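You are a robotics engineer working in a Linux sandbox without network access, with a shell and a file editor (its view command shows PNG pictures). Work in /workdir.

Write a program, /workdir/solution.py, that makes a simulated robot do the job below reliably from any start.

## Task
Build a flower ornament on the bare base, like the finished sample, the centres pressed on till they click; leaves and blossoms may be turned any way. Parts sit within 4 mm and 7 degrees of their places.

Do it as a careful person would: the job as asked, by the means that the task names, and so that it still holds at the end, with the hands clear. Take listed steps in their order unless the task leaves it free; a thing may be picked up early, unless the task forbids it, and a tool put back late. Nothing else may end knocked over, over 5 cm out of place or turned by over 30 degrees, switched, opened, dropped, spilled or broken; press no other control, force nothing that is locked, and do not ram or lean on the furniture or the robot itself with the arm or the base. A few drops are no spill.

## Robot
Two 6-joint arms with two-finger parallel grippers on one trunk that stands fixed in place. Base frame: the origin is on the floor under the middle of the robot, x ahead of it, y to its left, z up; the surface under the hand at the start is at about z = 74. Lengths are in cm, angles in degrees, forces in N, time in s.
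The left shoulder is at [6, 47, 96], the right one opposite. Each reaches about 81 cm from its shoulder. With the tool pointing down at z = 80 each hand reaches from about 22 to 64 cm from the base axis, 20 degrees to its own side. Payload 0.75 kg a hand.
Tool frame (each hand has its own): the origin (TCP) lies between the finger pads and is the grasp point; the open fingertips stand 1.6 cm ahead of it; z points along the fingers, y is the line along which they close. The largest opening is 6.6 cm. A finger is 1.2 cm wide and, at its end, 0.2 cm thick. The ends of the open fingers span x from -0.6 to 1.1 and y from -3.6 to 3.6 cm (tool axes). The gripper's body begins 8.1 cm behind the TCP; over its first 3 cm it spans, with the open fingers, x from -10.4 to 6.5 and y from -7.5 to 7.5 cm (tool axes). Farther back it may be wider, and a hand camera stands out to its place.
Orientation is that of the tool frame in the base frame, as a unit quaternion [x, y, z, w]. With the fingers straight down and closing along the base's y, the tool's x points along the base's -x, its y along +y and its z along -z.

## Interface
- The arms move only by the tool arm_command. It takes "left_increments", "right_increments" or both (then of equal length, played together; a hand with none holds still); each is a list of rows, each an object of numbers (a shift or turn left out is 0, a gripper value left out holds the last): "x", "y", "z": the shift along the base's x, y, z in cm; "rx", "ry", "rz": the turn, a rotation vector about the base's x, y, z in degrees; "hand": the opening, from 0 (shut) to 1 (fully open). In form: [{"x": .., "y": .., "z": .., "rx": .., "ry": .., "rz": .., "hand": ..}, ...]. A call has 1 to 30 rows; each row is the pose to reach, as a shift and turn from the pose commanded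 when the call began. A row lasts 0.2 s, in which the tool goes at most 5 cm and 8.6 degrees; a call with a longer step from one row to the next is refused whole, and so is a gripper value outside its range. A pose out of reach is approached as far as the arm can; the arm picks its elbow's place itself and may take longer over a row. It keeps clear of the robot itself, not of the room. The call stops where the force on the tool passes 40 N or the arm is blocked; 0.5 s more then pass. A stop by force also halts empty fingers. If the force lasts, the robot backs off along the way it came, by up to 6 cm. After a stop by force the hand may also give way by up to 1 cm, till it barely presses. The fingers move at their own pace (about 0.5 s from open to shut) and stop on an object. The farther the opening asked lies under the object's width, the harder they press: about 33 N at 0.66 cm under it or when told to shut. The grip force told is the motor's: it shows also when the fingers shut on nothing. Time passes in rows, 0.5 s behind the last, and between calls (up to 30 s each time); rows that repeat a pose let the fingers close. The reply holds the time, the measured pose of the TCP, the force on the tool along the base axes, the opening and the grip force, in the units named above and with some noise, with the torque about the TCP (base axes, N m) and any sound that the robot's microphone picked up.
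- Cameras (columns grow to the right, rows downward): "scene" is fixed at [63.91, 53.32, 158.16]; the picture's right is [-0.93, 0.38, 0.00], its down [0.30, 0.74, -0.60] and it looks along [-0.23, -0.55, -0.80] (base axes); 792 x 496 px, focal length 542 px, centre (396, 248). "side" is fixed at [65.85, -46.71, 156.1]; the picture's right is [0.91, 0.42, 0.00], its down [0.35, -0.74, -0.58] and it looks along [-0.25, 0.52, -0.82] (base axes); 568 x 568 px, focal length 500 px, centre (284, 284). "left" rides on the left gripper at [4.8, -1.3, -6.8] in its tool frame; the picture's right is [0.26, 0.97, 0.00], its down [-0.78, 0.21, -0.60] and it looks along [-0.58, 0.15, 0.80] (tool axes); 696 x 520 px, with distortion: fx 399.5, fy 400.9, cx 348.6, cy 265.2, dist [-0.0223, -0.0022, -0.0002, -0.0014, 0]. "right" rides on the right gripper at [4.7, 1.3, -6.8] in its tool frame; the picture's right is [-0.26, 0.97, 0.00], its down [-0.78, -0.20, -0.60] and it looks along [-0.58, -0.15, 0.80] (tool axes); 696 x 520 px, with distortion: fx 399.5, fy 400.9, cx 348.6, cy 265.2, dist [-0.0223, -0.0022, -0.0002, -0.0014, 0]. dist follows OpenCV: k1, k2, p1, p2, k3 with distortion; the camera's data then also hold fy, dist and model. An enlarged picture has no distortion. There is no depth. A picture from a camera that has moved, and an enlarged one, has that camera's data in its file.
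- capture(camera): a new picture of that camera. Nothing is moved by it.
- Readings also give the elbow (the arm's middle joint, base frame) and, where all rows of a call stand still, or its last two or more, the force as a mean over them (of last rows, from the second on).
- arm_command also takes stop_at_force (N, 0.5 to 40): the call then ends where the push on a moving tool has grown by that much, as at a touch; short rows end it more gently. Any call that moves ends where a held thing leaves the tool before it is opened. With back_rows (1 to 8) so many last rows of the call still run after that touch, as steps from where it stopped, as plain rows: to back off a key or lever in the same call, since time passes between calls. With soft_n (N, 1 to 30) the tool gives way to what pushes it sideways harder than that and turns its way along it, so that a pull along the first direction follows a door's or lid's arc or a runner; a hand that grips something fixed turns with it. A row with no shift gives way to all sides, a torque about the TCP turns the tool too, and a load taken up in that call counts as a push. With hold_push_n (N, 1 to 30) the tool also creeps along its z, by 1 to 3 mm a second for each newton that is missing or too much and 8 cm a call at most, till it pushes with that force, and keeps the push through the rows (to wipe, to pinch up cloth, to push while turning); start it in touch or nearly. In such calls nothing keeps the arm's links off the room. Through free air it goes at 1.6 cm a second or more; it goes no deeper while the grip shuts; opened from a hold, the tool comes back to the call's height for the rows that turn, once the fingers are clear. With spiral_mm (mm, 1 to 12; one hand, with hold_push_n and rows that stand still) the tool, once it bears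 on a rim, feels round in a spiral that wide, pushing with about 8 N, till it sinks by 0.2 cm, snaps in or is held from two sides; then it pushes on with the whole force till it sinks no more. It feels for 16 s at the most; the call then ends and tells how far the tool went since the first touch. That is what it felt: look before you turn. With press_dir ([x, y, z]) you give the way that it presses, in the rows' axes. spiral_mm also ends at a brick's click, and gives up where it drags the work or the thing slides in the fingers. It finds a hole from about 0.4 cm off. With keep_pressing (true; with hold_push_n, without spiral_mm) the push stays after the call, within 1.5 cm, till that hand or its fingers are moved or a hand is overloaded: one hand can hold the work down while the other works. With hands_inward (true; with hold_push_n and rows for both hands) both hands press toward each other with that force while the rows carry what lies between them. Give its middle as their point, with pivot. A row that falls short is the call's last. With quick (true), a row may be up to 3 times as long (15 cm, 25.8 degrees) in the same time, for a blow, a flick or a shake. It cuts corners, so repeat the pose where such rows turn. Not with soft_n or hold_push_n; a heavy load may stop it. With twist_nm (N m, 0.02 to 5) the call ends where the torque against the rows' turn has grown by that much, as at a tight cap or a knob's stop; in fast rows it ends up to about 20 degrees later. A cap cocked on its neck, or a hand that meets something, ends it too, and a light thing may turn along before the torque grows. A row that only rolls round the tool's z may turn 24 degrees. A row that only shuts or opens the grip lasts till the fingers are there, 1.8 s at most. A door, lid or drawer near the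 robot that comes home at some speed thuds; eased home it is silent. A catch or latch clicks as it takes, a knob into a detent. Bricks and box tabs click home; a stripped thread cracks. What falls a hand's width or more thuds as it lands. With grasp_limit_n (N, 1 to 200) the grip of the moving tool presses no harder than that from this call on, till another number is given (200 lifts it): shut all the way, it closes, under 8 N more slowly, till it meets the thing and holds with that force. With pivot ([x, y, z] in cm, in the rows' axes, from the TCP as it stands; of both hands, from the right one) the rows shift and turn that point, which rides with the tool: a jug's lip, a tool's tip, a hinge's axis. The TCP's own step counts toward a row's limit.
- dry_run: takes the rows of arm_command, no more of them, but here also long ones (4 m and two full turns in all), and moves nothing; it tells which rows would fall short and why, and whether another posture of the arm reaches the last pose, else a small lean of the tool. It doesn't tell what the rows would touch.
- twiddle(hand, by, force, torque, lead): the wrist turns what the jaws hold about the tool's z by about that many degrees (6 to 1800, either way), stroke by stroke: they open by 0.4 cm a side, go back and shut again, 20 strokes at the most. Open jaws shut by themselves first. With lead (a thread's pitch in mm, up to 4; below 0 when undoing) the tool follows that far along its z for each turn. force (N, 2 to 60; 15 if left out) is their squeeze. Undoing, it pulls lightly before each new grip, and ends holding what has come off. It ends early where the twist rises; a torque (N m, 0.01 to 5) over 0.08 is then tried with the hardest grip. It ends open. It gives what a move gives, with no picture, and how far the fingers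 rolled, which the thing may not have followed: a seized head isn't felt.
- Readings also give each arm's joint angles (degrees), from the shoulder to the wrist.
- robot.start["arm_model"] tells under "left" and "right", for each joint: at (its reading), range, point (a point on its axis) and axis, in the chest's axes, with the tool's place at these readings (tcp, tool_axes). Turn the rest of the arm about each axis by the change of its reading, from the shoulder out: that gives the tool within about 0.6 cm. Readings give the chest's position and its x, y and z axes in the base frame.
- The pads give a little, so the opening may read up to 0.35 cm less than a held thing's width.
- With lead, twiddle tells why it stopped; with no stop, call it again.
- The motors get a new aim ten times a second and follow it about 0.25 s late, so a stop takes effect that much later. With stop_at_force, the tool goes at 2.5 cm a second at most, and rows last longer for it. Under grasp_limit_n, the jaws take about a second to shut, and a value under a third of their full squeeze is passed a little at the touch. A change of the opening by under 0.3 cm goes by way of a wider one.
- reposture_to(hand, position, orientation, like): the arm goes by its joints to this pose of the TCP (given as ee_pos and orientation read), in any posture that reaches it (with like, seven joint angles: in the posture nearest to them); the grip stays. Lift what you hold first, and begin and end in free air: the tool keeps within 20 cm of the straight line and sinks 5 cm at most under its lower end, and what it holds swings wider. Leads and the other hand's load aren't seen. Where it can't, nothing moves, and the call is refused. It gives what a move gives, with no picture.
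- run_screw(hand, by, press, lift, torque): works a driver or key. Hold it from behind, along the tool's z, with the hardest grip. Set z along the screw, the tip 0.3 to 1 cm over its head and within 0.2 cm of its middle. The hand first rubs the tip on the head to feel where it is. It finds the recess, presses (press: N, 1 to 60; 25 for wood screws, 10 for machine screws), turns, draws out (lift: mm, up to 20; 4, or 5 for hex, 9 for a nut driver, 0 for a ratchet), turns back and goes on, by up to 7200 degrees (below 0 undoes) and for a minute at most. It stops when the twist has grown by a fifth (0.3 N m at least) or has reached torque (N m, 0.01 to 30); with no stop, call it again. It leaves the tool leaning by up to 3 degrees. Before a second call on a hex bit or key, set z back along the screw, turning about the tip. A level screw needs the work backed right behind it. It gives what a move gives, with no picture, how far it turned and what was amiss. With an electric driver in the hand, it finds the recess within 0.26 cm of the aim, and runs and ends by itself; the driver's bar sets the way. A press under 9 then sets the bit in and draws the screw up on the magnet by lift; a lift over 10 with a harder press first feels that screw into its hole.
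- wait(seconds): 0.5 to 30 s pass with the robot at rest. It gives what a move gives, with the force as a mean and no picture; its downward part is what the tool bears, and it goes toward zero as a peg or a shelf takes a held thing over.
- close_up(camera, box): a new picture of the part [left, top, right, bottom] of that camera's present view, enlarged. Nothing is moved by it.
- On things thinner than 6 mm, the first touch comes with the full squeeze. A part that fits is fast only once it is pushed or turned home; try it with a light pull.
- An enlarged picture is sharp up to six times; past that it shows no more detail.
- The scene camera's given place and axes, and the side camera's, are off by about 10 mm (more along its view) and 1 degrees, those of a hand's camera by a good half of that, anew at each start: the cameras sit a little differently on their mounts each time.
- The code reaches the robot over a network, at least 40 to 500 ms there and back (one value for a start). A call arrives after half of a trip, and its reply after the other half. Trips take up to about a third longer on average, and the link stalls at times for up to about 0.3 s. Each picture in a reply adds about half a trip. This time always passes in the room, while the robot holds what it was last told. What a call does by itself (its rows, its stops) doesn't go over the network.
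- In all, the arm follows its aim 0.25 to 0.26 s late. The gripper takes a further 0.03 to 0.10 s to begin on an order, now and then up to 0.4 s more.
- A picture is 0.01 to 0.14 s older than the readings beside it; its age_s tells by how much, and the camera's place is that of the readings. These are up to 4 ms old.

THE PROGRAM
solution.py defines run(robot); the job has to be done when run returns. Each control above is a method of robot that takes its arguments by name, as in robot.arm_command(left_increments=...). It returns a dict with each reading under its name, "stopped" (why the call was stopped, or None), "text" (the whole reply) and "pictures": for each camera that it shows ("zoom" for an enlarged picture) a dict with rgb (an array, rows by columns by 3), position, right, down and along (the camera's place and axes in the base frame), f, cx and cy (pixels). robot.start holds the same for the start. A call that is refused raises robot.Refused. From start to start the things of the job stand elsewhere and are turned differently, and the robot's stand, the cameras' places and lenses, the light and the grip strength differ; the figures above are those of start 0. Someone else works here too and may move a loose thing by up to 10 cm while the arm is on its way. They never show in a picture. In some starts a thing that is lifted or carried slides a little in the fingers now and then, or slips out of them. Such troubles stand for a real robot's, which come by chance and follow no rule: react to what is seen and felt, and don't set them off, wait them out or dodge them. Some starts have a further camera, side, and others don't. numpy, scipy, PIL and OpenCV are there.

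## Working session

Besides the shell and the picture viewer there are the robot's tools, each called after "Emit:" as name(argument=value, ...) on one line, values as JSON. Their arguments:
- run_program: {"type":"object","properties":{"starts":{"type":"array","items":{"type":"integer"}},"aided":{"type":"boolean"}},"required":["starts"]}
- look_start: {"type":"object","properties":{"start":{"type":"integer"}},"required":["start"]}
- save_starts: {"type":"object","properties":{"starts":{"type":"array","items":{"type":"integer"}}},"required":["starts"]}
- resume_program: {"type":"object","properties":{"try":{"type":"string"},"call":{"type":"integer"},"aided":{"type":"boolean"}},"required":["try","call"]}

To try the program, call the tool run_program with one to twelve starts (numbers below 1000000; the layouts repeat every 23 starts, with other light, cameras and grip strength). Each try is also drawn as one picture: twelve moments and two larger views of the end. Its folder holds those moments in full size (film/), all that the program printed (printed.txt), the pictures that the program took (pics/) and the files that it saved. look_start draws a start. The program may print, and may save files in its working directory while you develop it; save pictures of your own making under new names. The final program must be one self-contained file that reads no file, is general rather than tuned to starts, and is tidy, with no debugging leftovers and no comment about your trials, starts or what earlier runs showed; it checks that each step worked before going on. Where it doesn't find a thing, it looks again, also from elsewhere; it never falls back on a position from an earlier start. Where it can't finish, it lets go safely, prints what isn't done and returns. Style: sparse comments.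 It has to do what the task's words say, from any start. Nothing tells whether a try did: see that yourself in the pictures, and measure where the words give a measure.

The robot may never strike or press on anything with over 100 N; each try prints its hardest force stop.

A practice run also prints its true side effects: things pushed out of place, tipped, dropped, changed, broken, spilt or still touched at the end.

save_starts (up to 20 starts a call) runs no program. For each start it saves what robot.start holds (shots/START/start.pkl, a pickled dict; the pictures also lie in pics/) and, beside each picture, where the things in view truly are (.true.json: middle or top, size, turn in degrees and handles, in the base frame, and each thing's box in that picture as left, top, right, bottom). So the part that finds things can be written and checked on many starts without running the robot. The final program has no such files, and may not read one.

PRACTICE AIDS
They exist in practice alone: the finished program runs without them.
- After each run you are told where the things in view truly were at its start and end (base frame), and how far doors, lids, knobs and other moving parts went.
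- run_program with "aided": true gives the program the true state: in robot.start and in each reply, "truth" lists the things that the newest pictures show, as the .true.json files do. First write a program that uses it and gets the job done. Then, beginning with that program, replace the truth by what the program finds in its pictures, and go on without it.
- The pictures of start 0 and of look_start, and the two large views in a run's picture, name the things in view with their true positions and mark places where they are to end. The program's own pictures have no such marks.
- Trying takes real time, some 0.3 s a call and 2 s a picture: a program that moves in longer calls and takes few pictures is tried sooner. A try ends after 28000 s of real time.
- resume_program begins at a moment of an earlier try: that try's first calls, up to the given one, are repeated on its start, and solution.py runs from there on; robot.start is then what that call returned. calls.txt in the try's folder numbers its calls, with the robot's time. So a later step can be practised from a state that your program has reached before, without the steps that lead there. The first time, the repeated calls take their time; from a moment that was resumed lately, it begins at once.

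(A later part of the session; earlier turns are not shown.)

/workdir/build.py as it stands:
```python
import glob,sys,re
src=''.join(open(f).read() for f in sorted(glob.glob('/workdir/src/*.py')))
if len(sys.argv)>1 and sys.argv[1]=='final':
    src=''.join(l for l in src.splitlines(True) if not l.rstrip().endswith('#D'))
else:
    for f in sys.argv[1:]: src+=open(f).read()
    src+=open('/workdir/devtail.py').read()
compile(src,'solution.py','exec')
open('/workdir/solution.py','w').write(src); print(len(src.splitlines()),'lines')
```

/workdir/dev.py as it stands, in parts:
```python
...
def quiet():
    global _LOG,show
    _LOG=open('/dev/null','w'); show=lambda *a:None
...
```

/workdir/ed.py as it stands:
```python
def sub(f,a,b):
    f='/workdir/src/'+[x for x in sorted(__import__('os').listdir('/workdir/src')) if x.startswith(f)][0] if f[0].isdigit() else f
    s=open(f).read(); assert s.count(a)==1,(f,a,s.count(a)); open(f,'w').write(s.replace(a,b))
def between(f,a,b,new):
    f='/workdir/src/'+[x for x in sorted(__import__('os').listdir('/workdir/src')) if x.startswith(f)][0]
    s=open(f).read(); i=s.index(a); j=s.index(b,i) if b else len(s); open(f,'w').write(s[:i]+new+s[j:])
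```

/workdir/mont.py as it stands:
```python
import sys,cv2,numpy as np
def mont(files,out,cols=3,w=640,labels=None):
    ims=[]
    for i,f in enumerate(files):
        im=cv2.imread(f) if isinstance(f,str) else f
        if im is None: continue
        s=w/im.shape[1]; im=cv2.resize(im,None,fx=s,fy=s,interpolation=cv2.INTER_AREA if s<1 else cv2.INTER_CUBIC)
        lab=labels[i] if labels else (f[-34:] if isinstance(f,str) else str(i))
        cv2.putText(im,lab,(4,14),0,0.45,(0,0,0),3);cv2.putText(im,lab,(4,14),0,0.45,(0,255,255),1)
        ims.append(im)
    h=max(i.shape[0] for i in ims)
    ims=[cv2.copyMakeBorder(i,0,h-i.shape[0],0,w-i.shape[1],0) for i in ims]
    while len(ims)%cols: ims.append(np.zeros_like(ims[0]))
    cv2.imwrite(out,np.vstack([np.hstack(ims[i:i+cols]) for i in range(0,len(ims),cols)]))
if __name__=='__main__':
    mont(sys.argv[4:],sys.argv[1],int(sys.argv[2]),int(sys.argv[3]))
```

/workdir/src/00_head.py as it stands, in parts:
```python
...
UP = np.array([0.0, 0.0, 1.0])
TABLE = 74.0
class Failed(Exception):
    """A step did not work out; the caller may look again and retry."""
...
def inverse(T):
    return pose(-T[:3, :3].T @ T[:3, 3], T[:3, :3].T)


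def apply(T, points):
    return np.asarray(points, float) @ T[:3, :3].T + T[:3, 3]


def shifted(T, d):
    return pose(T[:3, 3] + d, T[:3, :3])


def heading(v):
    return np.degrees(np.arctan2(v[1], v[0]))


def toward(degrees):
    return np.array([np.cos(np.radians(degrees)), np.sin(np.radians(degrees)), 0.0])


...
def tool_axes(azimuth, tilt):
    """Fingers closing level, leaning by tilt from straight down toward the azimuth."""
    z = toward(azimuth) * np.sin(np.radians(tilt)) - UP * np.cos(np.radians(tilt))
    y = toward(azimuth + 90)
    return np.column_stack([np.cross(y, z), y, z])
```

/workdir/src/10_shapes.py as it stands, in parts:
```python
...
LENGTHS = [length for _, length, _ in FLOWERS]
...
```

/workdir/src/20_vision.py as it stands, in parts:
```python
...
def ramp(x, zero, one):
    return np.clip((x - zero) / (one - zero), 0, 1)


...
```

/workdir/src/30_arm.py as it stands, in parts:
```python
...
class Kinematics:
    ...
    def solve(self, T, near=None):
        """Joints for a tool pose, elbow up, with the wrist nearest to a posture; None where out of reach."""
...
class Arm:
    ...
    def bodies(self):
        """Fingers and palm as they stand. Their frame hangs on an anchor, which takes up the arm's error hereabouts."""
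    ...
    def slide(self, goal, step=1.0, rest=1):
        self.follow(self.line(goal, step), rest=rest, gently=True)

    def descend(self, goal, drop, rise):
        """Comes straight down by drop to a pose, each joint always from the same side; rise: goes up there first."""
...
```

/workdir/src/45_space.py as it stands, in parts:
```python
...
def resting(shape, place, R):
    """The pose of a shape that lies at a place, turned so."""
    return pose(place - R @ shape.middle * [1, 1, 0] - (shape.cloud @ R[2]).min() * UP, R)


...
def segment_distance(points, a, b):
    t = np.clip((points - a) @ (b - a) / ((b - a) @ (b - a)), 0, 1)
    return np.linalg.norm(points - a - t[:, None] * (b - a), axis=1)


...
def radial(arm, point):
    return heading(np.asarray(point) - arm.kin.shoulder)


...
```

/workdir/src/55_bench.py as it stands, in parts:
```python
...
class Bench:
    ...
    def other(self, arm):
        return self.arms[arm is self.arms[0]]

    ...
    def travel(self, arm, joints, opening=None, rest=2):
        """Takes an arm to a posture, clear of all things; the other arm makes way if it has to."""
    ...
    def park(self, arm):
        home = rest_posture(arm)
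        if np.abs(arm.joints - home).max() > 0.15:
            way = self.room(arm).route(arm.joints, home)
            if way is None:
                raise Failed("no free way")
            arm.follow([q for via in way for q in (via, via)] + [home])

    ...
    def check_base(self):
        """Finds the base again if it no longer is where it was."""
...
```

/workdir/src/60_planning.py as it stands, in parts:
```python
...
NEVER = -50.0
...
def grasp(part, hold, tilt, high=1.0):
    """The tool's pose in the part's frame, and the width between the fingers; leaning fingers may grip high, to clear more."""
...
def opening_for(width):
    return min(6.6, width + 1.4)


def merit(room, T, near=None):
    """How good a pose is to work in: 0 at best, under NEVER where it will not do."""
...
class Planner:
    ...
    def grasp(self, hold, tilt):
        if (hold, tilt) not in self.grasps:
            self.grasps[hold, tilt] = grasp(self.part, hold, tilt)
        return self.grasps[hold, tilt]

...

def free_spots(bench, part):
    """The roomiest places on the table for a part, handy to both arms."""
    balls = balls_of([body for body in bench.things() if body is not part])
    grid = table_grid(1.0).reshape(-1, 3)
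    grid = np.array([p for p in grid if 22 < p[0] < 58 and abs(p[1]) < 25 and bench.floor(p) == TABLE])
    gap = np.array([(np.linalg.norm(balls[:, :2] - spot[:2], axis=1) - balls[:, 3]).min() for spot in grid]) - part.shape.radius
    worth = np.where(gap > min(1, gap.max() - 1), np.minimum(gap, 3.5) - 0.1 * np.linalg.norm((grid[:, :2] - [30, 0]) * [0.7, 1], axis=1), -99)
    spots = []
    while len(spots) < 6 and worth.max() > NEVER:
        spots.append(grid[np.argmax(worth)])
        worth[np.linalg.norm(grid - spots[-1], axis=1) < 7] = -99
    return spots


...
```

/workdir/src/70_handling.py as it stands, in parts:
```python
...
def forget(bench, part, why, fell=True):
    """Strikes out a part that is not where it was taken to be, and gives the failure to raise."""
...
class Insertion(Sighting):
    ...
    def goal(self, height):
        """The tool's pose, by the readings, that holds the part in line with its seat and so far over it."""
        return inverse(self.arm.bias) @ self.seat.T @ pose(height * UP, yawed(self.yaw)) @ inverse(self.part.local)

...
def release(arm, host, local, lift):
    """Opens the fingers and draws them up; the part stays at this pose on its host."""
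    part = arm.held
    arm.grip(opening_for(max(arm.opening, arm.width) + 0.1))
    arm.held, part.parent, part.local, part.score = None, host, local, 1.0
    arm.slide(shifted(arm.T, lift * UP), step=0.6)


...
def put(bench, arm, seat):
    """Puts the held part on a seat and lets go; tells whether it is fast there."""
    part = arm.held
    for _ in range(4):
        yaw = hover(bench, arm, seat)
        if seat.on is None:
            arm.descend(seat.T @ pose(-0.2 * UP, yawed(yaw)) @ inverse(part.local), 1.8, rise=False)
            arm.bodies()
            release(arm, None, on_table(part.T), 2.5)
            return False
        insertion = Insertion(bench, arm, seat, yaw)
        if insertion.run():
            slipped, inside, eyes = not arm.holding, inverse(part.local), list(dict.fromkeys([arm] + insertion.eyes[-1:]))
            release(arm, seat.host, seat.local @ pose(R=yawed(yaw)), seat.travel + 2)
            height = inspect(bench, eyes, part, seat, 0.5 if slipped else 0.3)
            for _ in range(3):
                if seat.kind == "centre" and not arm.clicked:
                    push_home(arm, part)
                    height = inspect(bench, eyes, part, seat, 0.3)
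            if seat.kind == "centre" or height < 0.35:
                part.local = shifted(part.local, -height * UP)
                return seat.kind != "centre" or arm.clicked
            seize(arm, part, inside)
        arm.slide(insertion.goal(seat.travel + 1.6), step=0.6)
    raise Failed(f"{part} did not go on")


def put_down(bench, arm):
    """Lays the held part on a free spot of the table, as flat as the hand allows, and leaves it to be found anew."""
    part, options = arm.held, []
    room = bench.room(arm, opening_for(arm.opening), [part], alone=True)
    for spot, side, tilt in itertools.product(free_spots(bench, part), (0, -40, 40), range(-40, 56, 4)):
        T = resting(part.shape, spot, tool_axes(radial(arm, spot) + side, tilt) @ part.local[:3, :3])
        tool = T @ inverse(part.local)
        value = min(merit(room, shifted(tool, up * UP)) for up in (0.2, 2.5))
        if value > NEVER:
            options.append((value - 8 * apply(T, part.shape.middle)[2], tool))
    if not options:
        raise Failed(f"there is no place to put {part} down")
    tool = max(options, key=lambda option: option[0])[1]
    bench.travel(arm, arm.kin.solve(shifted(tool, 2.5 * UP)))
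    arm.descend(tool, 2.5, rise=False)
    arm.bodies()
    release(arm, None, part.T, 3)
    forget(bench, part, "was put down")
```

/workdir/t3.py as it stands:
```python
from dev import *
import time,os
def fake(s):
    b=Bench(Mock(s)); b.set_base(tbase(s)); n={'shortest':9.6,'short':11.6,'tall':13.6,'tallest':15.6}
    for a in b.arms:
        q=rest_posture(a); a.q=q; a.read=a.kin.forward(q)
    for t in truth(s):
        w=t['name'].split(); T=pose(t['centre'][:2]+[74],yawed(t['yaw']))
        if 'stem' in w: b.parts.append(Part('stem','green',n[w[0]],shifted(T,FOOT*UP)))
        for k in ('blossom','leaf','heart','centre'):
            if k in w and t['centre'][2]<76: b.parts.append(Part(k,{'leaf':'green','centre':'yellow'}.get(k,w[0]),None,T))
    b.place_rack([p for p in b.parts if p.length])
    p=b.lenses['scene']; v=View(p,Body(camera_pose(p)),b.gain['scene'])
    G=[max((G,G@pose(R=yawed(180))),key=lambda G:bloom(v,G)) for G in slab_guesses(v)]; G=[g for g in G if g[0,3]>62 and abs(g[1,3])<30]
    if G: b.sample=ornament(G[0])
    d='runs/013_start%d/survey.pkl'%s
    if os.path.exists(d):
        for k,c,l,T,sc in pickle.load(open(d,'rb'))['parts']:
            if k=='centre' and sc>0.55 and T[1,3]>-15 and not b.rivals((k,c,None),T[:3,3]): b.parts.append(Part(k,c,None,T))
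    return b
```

```bash
cd /workdir && grep -nE "MOVE the 13.6" runs/025_start{23,40,19}/log.txt; awk -F'[][ ]' '$2>=425 && $2<=475' runs/025_start40/log.txt | grep -vE "spot|stem \[" | cut -c1-220 | head -40; echo; awk -F'[][ ]' '$2>=500 && $2<=612' runs/025_start23/log.txt | grep -vE "spot|stem \[|dip 0.[56]" | cut -c1-200 | head -90
```

```text
runs/025_start23/log.txt:448:[437 903] MOVE the 13.6 cm stem [51.3  18.59 74.86] -1.15 left (240, 0.0, 0.0) 55 to the 13.6 cm stem
runs/025_start23/log.txt:605:[629 1302] MOVE the 13.6 cm stem [20.66  5.   74.44] -0.39 right (0, 0.0, 0.0) 68 to the 13.6 cm stem
runs/025_start40/log.txt:388:[392 912] MOVE the 13.6 cm stem [51.39 18.58 74.79] -1.51 left (240, 0.0, 0.0) 55 to the 13.6 cm stem
runs/025_start40/log.txt:439:[467 1104] MOVE the 13.6 cm stem [33.65 -6.77 74.72] -0.45 right (0, 0.0, 0.0) 68 to the 13.6 cm stem
runs/025_start19/log.txt:341:[355 746] MOVE the 13.6 cm stem [51.53 10.47 74.8 ] -1.04 right (72, 0.0, 0.0) 55 to the 13.6 cm stem
runs/025_start19/log.txt:350:[383 811] MOVE the 13.6 cm stem [51.34 10.47 74.84] -1.96 right (72, 0.0, 0.0) 63 to the 13.6 cm stem
[425 1000]   dip 0.50 [-0.08 -0.01  0.28] trim [-0.33 -0.47  0.01] [ 1.6 -2.6  0.9]
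[426 1003]   dip -0.50 [ 0.05  0.17 -0.18] trim [-0.33 -0.47  0.01] [0.4 1.3 1.1]
[427 1006]   dip 0.60 [-0.28  0.03 -0.03] trim [-0.34 -0.63  0.36] [ 3.2 -3.   1.3]
[428 1006]   sight right [ 1.   20.22] 7.49 [1.] [31.07] True off [-0.15  0.06  2.11] hand [-0.11 -0.14  0.02 -0.67  0.52  0.11] lean [0. 0.]
[429 1010]   dip 0.50 [0.15 0.17 0.99] trim [-0.43 -0.54  0.09] [ 0.5 -0.7  1.6]
[430 1013]   dip -0.50 [ 0.21  0.   -0.09] trim [-0.43 -0.54  0.09] [ 3.2 -3.8  5.3]
[431 1016]   dip 0.60 [ 0.02 -0.01  0.87] trim [-0.43 -0.53 -0.06] [ 0.4 -1.7  1.1]
[432 1016]   sight right [ 1.   20.49] 7.56 [1.] [35.08] True off [-0.09 -0.03  2.85] hand [ 0.05  0.01 -0.01  0.08 -0.36  0.28] lean [0. 0.]
[433 1019]   dip 0.50 [-0.05 -0.1   0.32] trim [-0.37 -0.56  0.04] [-1.7  2.3  1.3]
[434 1022]   dip -0.50 [ 0.45  0.12 -0.2 ] trim [-0.37 -0.56  0.04] [ 1.3 -1.9  3.7]
[435 1025]   dip 0.60 [ 0.06 -0.11  0.18] trim [-0.31 -0.53  0.27] [ 1.4 -1.5  0.2]
[436 1025]   sight right [ 0.99 20.22] 7.44 [1.] [32.12] True off [ 0.11 -0.07  2.4 ] hand [-0.04 -0.03  0.02 -0.11  0.16 -0.4 ] lean [0. 0.]
[437 1029]   dip 0.50 [-0.03 -0.04  0.65] trim [-0.29 -0.54  0.19] [-1.2  2.2  0.5]
[438 1032]   dip -0.50 [-0.05 -0.06 -0.09] trim [-0.29 -0.54  0.19] [-3.2  2.2  2.4]
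[439 1035]   dip 0.60 [ 0.11 -0.23  0.56] trim [-0.16 -0.48  0.21] [-1.7  1.7  0.2]
[440 1037] FAILED the 13.6 cm stem can't be put on as it is held
[445 1051]   ! left None heard: thud 2.55
[451 1059] check base [(np.float64(0.21127390909960297), array([ 0.02, -0.01,  0.  ,  0.  ,  0.  ,  0.  ])), (np.float64(0.16340812162800944), array([ 0.01, -0.02,  0.  ,  0.  ,  0.  ,  0.  ]))]
[472 1117]   at part [-0.06  0.08  0.09]
[475 1122]   hold 1.07 [ 0.08  0.04 -0.02 -0.3  -0.09 -0.33] [0.98]

[501 1039]   dip -0.50 [0.19 0.04 0.06] trim [-0.03 -0.01 -0.37] [ 0.  -0.1  3.1]
[503 1041]   sight side [ 0.99 21.74] 6.78 [1.] [29.93] True off [ 0.19 -0.04  3.02] hand [-0.07  0.    0.01 -0.01  0.21  2.35] lean [0. 0.]
[505 1047]   dip -0.50 [0.27 0.27 0.13] trim [-0.06  0.08 -0.62] [0.7 0.2 5.2]
[507 1050]   sight side [ 1.   21.85] 6.90 [1.] [28.9] True off [-0.14 -0.03  2.65] hand [ 0.03  0.06  0.02  0.23 -0.22 -3.12] lean [0. 0.]
[509 1056]   dip -0.50 [0.35 0.15 0.15] trim [-0.09 -0.08 -0.39] [0.1 0.1 3.8]
[511 1059]   sight side [ 1.   21.99] 6.84 [1.] [29.19] True off [ 0.11 -0.07  2.76] hand [-0.03 -0.01  0.01 -0.12  0.07  1.52] lean [0. 0.]
[513 1065]   dip -0.50 [0.11 0.25 0.14] trim [ 0.01  0.1  -0.55] [-1.1 -0.5  3.8]
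[515 1068]   sight side [ 1.   22.17] 6.80 [1.] [28.9] True off [-0.15  0.01  2.59] hand [ 0.03  0.05  0.01  0.24 -0.3   1.74] lean [0. 0.]
[517 1074]   dip -0.50 [0.21 0.12 0.13] trim [ 0.05  0.07 -0.42] [-0.8  1.2  4.2]
[519 1076]   sight side [ 1.   21.98] 6.79 [0.99] [30.14] True off [0.03 0.13 2.94] hand [-0.02 -0.01  0.01 -0.12 -0.03  2.33] lean [0. 0.]
[521 1082]   dip -0.50 [0.3  0.36 0.17] trim [-0.1   0.   -0.57] [0.  0.6 3.9]
[523 1085]   sight side [ 1.   22.36] 6.84 [1.] [28.39] True off [ 0.01 -0.17  2.4 ] hand [-0.07 -0.    0.02 -0.07  0.24  2.42] lean [0. 0.]
[525 1091]   dip -0.50 [-0.02  0.18  0.23] trim [-0.08 -0.05 -0.41] [-2.1  2.7  4.4]
[529 1099]   hold 1.06 [ 0.18 -0.01 -0.11  0.49  0.03 -0.95] [0.85]
[530 1099]   sight left [ 0.87 11.57] 0.00 [0.] [0.] False off [-0.05  0.12  4.22] hand [0. 0. 0. 0. 0. 0.] lean [0. 0.]
[531 1099]   sight side [ 0.99 20.51] 6.89 [1.] [32.58] True off [0.02 0.1  4.28] hand [ 0.   -0.04  0.01 -0.29 -0.07 -0.63] lean [0. 0.]
[533 1104]   sight right [0. 0.] 0.00 [0.61] [10.39] False off [0.02 0.1  4.28] hand [ 0.   -0.04  0.01 -0.29 -0.07 -0.63] lean [0. 0.]
[535 1108]   sight right [0. 0.] 0.00 [0.61] [8.09] False off [0.02 0.1  4.28] hand [ 0.   -0.04  0.01 -0.29 -0.07 -0.63] lean [0. 0.]
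[537 1111]   sight right [0. 0.] 0.00 [1.] [12.97] False off [0.02 0.1  4.28] hand [ 0.   -0.04  0.01 -0.29 -0.07 -0.63] lean [0. 0.]
[539 1114]   sight side [ 0.99 19.02] 6.79 [1.] [29.93] True off [0.06 0.01 2.98] hand [-0.01  0.    0.01 -0.08 -0.01 -1.58] lean [0. 0.]
[541 1120]   dip -0.50 [0.16 0.14 0.01] trim [-0.05 -0.04 -0.14] [-1.   1.2  4.8]
[543 1123]   sight side [ 0.99 17.54] 6.85 [1.] [29.19] True off [0.06 0.03 2.69] hand [-0.14 -0.06  0.01 -0.41  0.75 -1.69] lean [0. 0.]
[545 1129]   dip -0.50 [0.21 0.13 0.  ] trim [ 0.01 -0.03 -0.14] [ 0.7 -0.9  4.6]
[547 1132]   sight side [ 1.   16.16] 6.84 [1.] [27.63] True off [ 0.11 -0.09  2.27] hand [-0.12 -0.14  0.01 -0.88  0.65 -1.5 ] lean [0. 0.]
[549 1138]   dip -0.50 [0.23 0.17 0.  ] trim [ 0.08 -0.02  0.01] [-1.2  0.8  4.8]
[551 1141]   sight side [ 1.   15.38] 6.84 [1.] [29.21] True off [0.08 0.11 2.83] hand [-0.07 -0.14  0.   -0.83  0.39 -1.18] lean [0. 0.]
[553 1146]   dip -0.50 [ 0.13  0.09 -0.04] trim [ 0.1  -0.07  0.07] [-3.7  5.6  3.6]
[555 1149]   sight side [ 1.   15.07] 6.84 [1.] [28.3] True off [ 0.02 -0.16  2.56] hand [ 0.1   0.07  0.01  0.31 -0.51 -1.98] lean [0. 0.]
[557 1155]   dip -0.50 [ 0.04 -0.   -0.25] trim [ 0.08 -0.06  0.17] [ 0.6 -0.5  1.3]
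[559 1158]   sight side [ 1.   14.78] 6.79 [1.] [29.07] True off [ 0.23 -0.01  2.71] hand [-0.14 -0.13  0.01 -0.8   0.81 -1.29] lean [0. 0.]
[559 1158] FAILED in insertion out of reach
[563 1164]   hold 1.06 [-0.02  0.   -0.05  0.55  0.29 -0.51] [0.87]
[564 1164]   sight left [ 0.89 11.97] 0.00 [0.] [0.] False off [-0.13 -0.26  3.  ] hand [0. 0. 0. 0. 0. 0.] lean [0. 0.]
[565 1164]   sight side [ 1.   20.65] 6.87 [1.] [29.91] True off [-0.06 -0.2   3.1 ] hand [ 0.03 -0.06  0.01 -0.35 -0.26  1.16] lean [0. 0.]
[567 1169]   sight right [0. 0.] 0.00 [0.62] [10.07] False off [-0.06 -0.2   3.1 ] hand [ 0.03 -0.06  0.01 -0.35 -0.26  1.16] lean [0. 0.]
[569 1172]   sight right [0. 0.] 0.00 [0.85] [8.47] False off [-0.06 -0.2   3.1 ] hand [ 0.03 -0.06  0.01 -0.35 -0.26  1.16] lean [0. 0.]
[571 1175]   sight right [0. 0.] 0.00 [0.7] [12.01] False off [-0.06 -0.2   3.1 ] hand [ 0.03 -0.06  0.01 -0.35 -0.26  1.16] lean [0. 0.]
[573 1179]   sight side [ 1.   20.91] 6.83 [1.] [30.28] True off [0.18 0.1  3.19] hand [-0.02  0.01  0.01  0.03 -0.05  2.07] lean [0. 0.]
[575 1184]   dip -0.50 [0.16 0.12 0.01] trim [-0.16  0.2  -0.55] [-2.1  1.5  3.3]
[577 1187]   sight side [ 1.   21.53] 6.85 [1.] [29.08] True off [ 0.05 -0.07  2.62] hand [-0.03  0.03 -0.    0.09 -0.04  2.16] lean [0. 0.]
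[579 1193]   dip -0.50 [0.23 0.21 0.06] trim [-0.2   0.17 -0.5 ] [ 0.3 -0.3  4.6]
[581 1196]   sight side [ 1.   21.69] 6.80 [1.] [29.01] True off [-0.3  -0.02  2.64] hand [ 0.14  0.12  0.01  0.61 -0.98  1.95] lean [0. 0.]
[583 1202]   dip -0.50 [0.23 0.13 0.12] trim [-0.21  0.07 -0.32] [ 0.  -1.   3.3]
[585 1205]   sight side [ 0.99 22.09] 6.84 [1.] [29.35] True off [ 0.05 -0.11  2.81] hand [-0.03  0.    0.02 -0.03  0.01  2.46] lean [0. 0.]
[587 1210]   dip -0.50 [0.16 0.09 0.14] trim [-0.18  0.09 -0.36] [1.1 1.4 2.8]
[589 1213]   sight side [ 1.   22.49] 6.84 [1.] [28.94] True off [-0.   -0.08  2.8 ] hand [ 0.04  0.1   0.01  0.47 -0.35  2.12] lean [0. 0.]
[591 1219]   dip -0.50 [ 0.18 -0.02  0.08] trim [-0.2   0.15 -0.42] [-1.   1.3  2.9]
[593 1222]   sight side [ 0.99 22.49] 6.85 [1.] [28.44] True off [-0.08 -0.08  2.34] hand [-0.02  0.04  0.01  0.17 -0.04  1.94] lean [0. 0.]
[595 1228]   dip -0.50 [0.32 0.21 0.18] trim [-0.15  0.17 -0.42] [0.4 0.6 2.6]
[597 1231]   sight side [ 0.99 22.39] 6.84 [1.] [29.24] True off [ 0.04 -0.07  2.74] hand [-0.01  0.01  0.01 -0.01 -0.08  1.94] lean [0. 0.]
[599 1237]   dip -0.50 [ 0.14 -0.07  0.06] trim [-0.17  0.18 -0.43] [-1.2  0.5  3.1]
[601 1241] FAILED the 13.6 cm stem did not go on
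[611 1259] check base [(np.float64(0.015994336665528408), array([-0.  , -0.03,  0.  ,  0.  ,  0.  ,  0.  ])), (np.float64(3.020420248796327), array([ 0.02, -0.05,  0.  ,  0.  ,  0.  ,  0.  ]))]
```

```bash
cd /workdir && tail -32 runs/027_start16/log.txt | cut -c1-200; cat > t38.py <<'E'
from t3 import *
import dev
dev.quiet()
b=fake(16)
for n in LENGTHS:
  for t in (27,55,82):
    part=next(p for p in b.parts if p.length==n); arm=b.arms[0]
    local=inverse(grasp(part,(0,0,0),t)[0]); arm.opening=1.06
    room = b.room(arm, opening_for(arm.opening), [part], alone=True); options=[]
    spots=free_spots(b, part)
    for spot, side, tilt in itertools.product(spots, (0, -40, 40), range(-40, 56, 4)):
        T = resting(part.shape, spot, tool_axes(radial(arm, spot) + side, tilt) @ local[:3, :3])
        tool = T @ inverse(local)
        value = min(merit(room, shifted(tool, up * UP)) for up in (0.2, 2.5))
        if value > NEVER: options.append((round(value - 8 * apply(T, part.shape.middle)[2]+8*74,1), tilt, side, spot[:2]))
    print(n,t,len(spots),len(options),max(options,key=lambda o:o[0]) if options else None)
E
python3 t38.py
```

```text
[304 561]   dip 0.50 [-0.12  0.01  0.55] trim [-0.07  0.24 -0.7 ] [-3.4  3.2  2.1]
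[305 563]   dip -0.50 [-0.05  0.04 -0.23] trim [-0.07  0.24 -0.7 ] [-1.9  2.5  1.6]
[306 566]   dip 0.60 [ 0.01 -0.03  0.79] trim [-0.05  0.25 -0.7 ] [-2.3  2.2  2.1]
[307 567] FAILED there is no place to put the 13.6 cm stem down
[308 568] Traceback (most recent call last):
  File "solution.py", line 2588, in run
    else: job.recover()
          ~~~~~~~~~~~^^
  File "solution.py", line 2501, in recover
    put_down(bench, arm)
    ~~~~~~~~^^^^^^^^^^^^
  File "solution.py", line 2429, in put_down
    raise Failed(f"there is no place to put {part} down")
<run_path>.Failed: there is no place to put the 13.6 cm stem down

During handling of the above exception, another exception occurred:

Traceback (most recent call last):
  File "solution.py", line 2631, in run
    try: _run(Recorder(robot))
         ~~~~^^^^^^^^^^^^^^^^^
  File "solution.py", line 2590, in run
    log("FAILED", e); job.recover()
                      ~~~~~~~~~~~^^
  File "solution.py", line 2501, in recover
    put_down(bench, arm)
    ~~~~~~~~^^^^^^^^^^^^
  File "solution.py", line 2429, in put_down
    raise Failed(f"there is no place to put {part} down")
<run_path>.Failed: there is no place to put the 13.6 cm stem down

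[308 568] cpu 58.64
9.6 27 6 166 (np.float64(-19.0), -40, 0, array([24., 15.]))
9.6 55 6 162 (np.float64(-6.8), -40, 40, array([24., 15.]))
9.6 82 6 148 (np.float64(-6.8), -12, -40, array([40., 12.]))
11.6 27 3 21 (np.float64(-44.0), 52, -40, array([ 26., -16.]))
11.6 55 3 20 (np.float64(-43.5), 24, 0, array([ 26., -16.]))
11.6 82 3 16 (np.float64(-30.5), 24, 0, array([ 26., -16.]))
13.6 27 2 3 (np.float64(-51.5), 52, 0, array([ 26., -24.]))
13.6 55 2 2 (np.float64(-55.1), 52, 0, array([ 26., -24.]))
13.6 82 2 1 (np.float64(-50.3), 52, 0, array([ 26., -24.]))
15.6 27 1 0 None
15.6 55 1 0 None
15.6 82 1 0 None
```

```bash
cd /workdir && python3 - <<'E'
from ed import *
between('70','def put_down(bench, arm):',None,'''def put_down(bench, arm):
    """Lays the held part on a free spot of the table, as flat as the hand allows, and leaves it to be found anew."""
    part, options = arm.held, []
    room = bench.room(arm, opening_for(arm.opening), [part], alone=True)
    others = room.balls[:, :3] * [1, 1, 0] + TABLE * UP
    for spot, side, tilt in itertools.product(free_spots(bench, part, 12), range(-75, 76, 25), range(-40, 56, 6)):
        T = resting(part.shape, spot, tool_axes(radial(arm, spot) + side, tilt) @ part.local[:3, :3])
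        tool, half = T @ inverse(part.local), (part.length or 1) / 2 * toward(heading(T[:3, 2]))
        value = min(merit(room, shifted(tool, up * UP)) for up in (0.2, 2.5))
        if value > NEVER:
            gap = segment_distance(others, spot - half, spot + half).min()
            options.append((value - 8 * apply(T, part.shape.middle)[2] - 40 * ramp(gap, 4, 0) ** 2, tool))
    if not options:
        raise Failed(f"there is no place to put {part} down")
    tool = max(options, key=lambda option: option[0])[1]
    bench.travel(arm, arm.kin.solve(shifted(tool, 2.5 * UP)))
    arm.descend(tool, 2.5, rise=False)
    arm.bodies()
    release(arm, None, part.T, 3)
    forget(bench, part, "was put down")
''')
sub('60','def free_spots(bench, part):','def free_spots(bench, part, count=6):')
sub('60',''' for spot in grid]) - part.shape.radius
''',''' for spot in grid]) - min(part.shape.radius, 3)
''')
sub('60','while len(spots) < 6 and','while len(spots) < count and')
sub('70','''        arm.slide(insertion.goal(seat.travel + 1.6), step=0.6)
    raise Failed''','''        arm.slide(insertion.goal(seat.travel + 1.6), step=0.6)
        if not insertion.lines:
            for each in (bench.other(arm), arm):
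                bench.park(each)
            bench.check_base()
    raise Failed''')
E
cat > t38.py <<'E'
from t3 import *
import dev
dev.quiet()
for L in map(int,sys.argv[1:]):
 b=fake(L)
 for n in (9.6,15.6):
  for t in (27,55,82):
    part=next(p for p in b.parts if p.length==n); arm=b.arms[t==55]
    local=inverse(grasp(part,(0,0,0),t)[0]); arm.opening=1.06
    room = b.room(arm, opening_for(arm.opening), [part], alone=True); options=[]
    others = room.balls[:, :3] * [1, 1, 0] + TABLE * UP
    t0=time.time();spots=free_spots(b, part,12)
    for spot, side, tilt in itertools.product(spots, range(-75, 76, 25), range(-40, 56, 6)):
        T = resting(part.shape, spot, tool_axes(radial(arm, spot) + side, tilt) @ local[:3, :3])
        tool, half = T @ inverse(local), (part.length or 1) / 2 * toward(heading(T[:3, 2]))
        value = min(merit(room, shifted(tool, up * UP)) for up in (0.2, 2.5))
        if value > NEVER:
            gap = segment_distance(others, spot - half, spot + half).min()
            options.append((float(round(value - 8 * apply(T, part.shape.middle)[2]+8*74- 40 * ramp(gap, 4, 0) ** 2,1)), tilt, side, spot[:2],float(gap.round(1))))
    print(L,n,t,len(spots),len(options),max(options,key=lambda o:o[0]) if options else None,round(time.time()-t0,1))
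E
python3 t38.py 16 0 22 5
```

```text
16 9.6 27 12 511 (-22.7, -40, 0, array([24., 15.]), 2.8) 1.1
16 9.6 55 12 800 (-6.7, -40, 0, array([ 26., -22.]), 4.4) 1.3
16 9.6 82 12 381 (-7.0, -10, -75, array([39.,  3.]), 4.0) 1.1
16 15.6 27 12 603 (-29.6, -40, -25, array([24., 15.]), 4.6) 1.0
16 15.6 55 12 803 (-6.6, -34, 25, array([ 26., -22.]), 6.2) 1.2
16 15.6 82 12 467 (-10.6, -4, -25, array([24., 15.]), 4.6) 1.0
0 9.6 27 12 623 (-20.8, -40, 50, array([34., 12.]), 3.8) 1.2
0 9.6 55 12 740 (-7.0, -34, 0, array([ 25., -10.]), 4.8) 1.2
0 9.6 82 12 528 (-7.9, -4, 50, array([29., -4.]), 4.6) 1.4
0 15.6 27 12 713 (-29.5, -40, 50, array([34., 12.]), 3.6) 1.8
0 15.6 55 12 719 (-7.1, -34, 75, array([ 36., -24.]), 3.7) 1.6
0 15.6 82 12 586 (-10.6, -4, -25, array([23.,  0.]), 4.3) 1.1
22 9.6 27 12 732 (-19.1, -40, 75, array([30., 19.]), 5.2) 1.4
22 9.6 55 12 338 (-7.3, -34, 0, array([ 24., -15.]), 3.7) 0.8
22 9.6 82 12 635 (-6.9, -10, 50, array([30., 19.]), 6.3) 1.5
22 15.6 27 12 871 (-28.4, -40, 75, array([30., 19.]), 4.5) 1.4
22 15.6 55 12 357 (-14.9, -34, 0, array([ 24., -15.]), 2.2) 0.8
22 15.6 82 12 728 (-7.7, -10, 75, array([30., 19.]), 4.5) 1.3
5 9.6 27 12 738 (-19.0, -40, 25, array([36., 24.]), 4.5) 1.4
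5 9.6 55 12 550 (-9.2, -40, 25, array([ 25., -20.]), 3.6) 1.1
5 9.6 82 12 621 (-6.9, -10, 75, array([30., 20.]), 4.8) 1.3
5 15.6 27 12 812 (-28.4, -40, 75, array([30., 20.]), 4.0) 1.2
5 15.6 55 12 553 (-16.3, -34, 25, array([ 25., -20.]), 2.1) 1.0
5 15.6 82 12 662 (-7.7, -10, 75, array([30., 20.]), 4.0) 1.2
```

```bash
cd /workdir && python3 build.py && timeout 550 python3 t13.py 22 7 0
```

```text
2600 lines
22 30s hR37@42:-2.9> lR37@27:-3.4> cR42@60:-4.1> LEFT []
7 86s DRAGlR38[0.5, -5.0]:-3.0> lR32@270:-3.8> cL26@0:-2.2> lL19@180:-2.3> cL32@324:-2.4> LEFT []
0 50s lL32@346:-3.2> LEFT []
```

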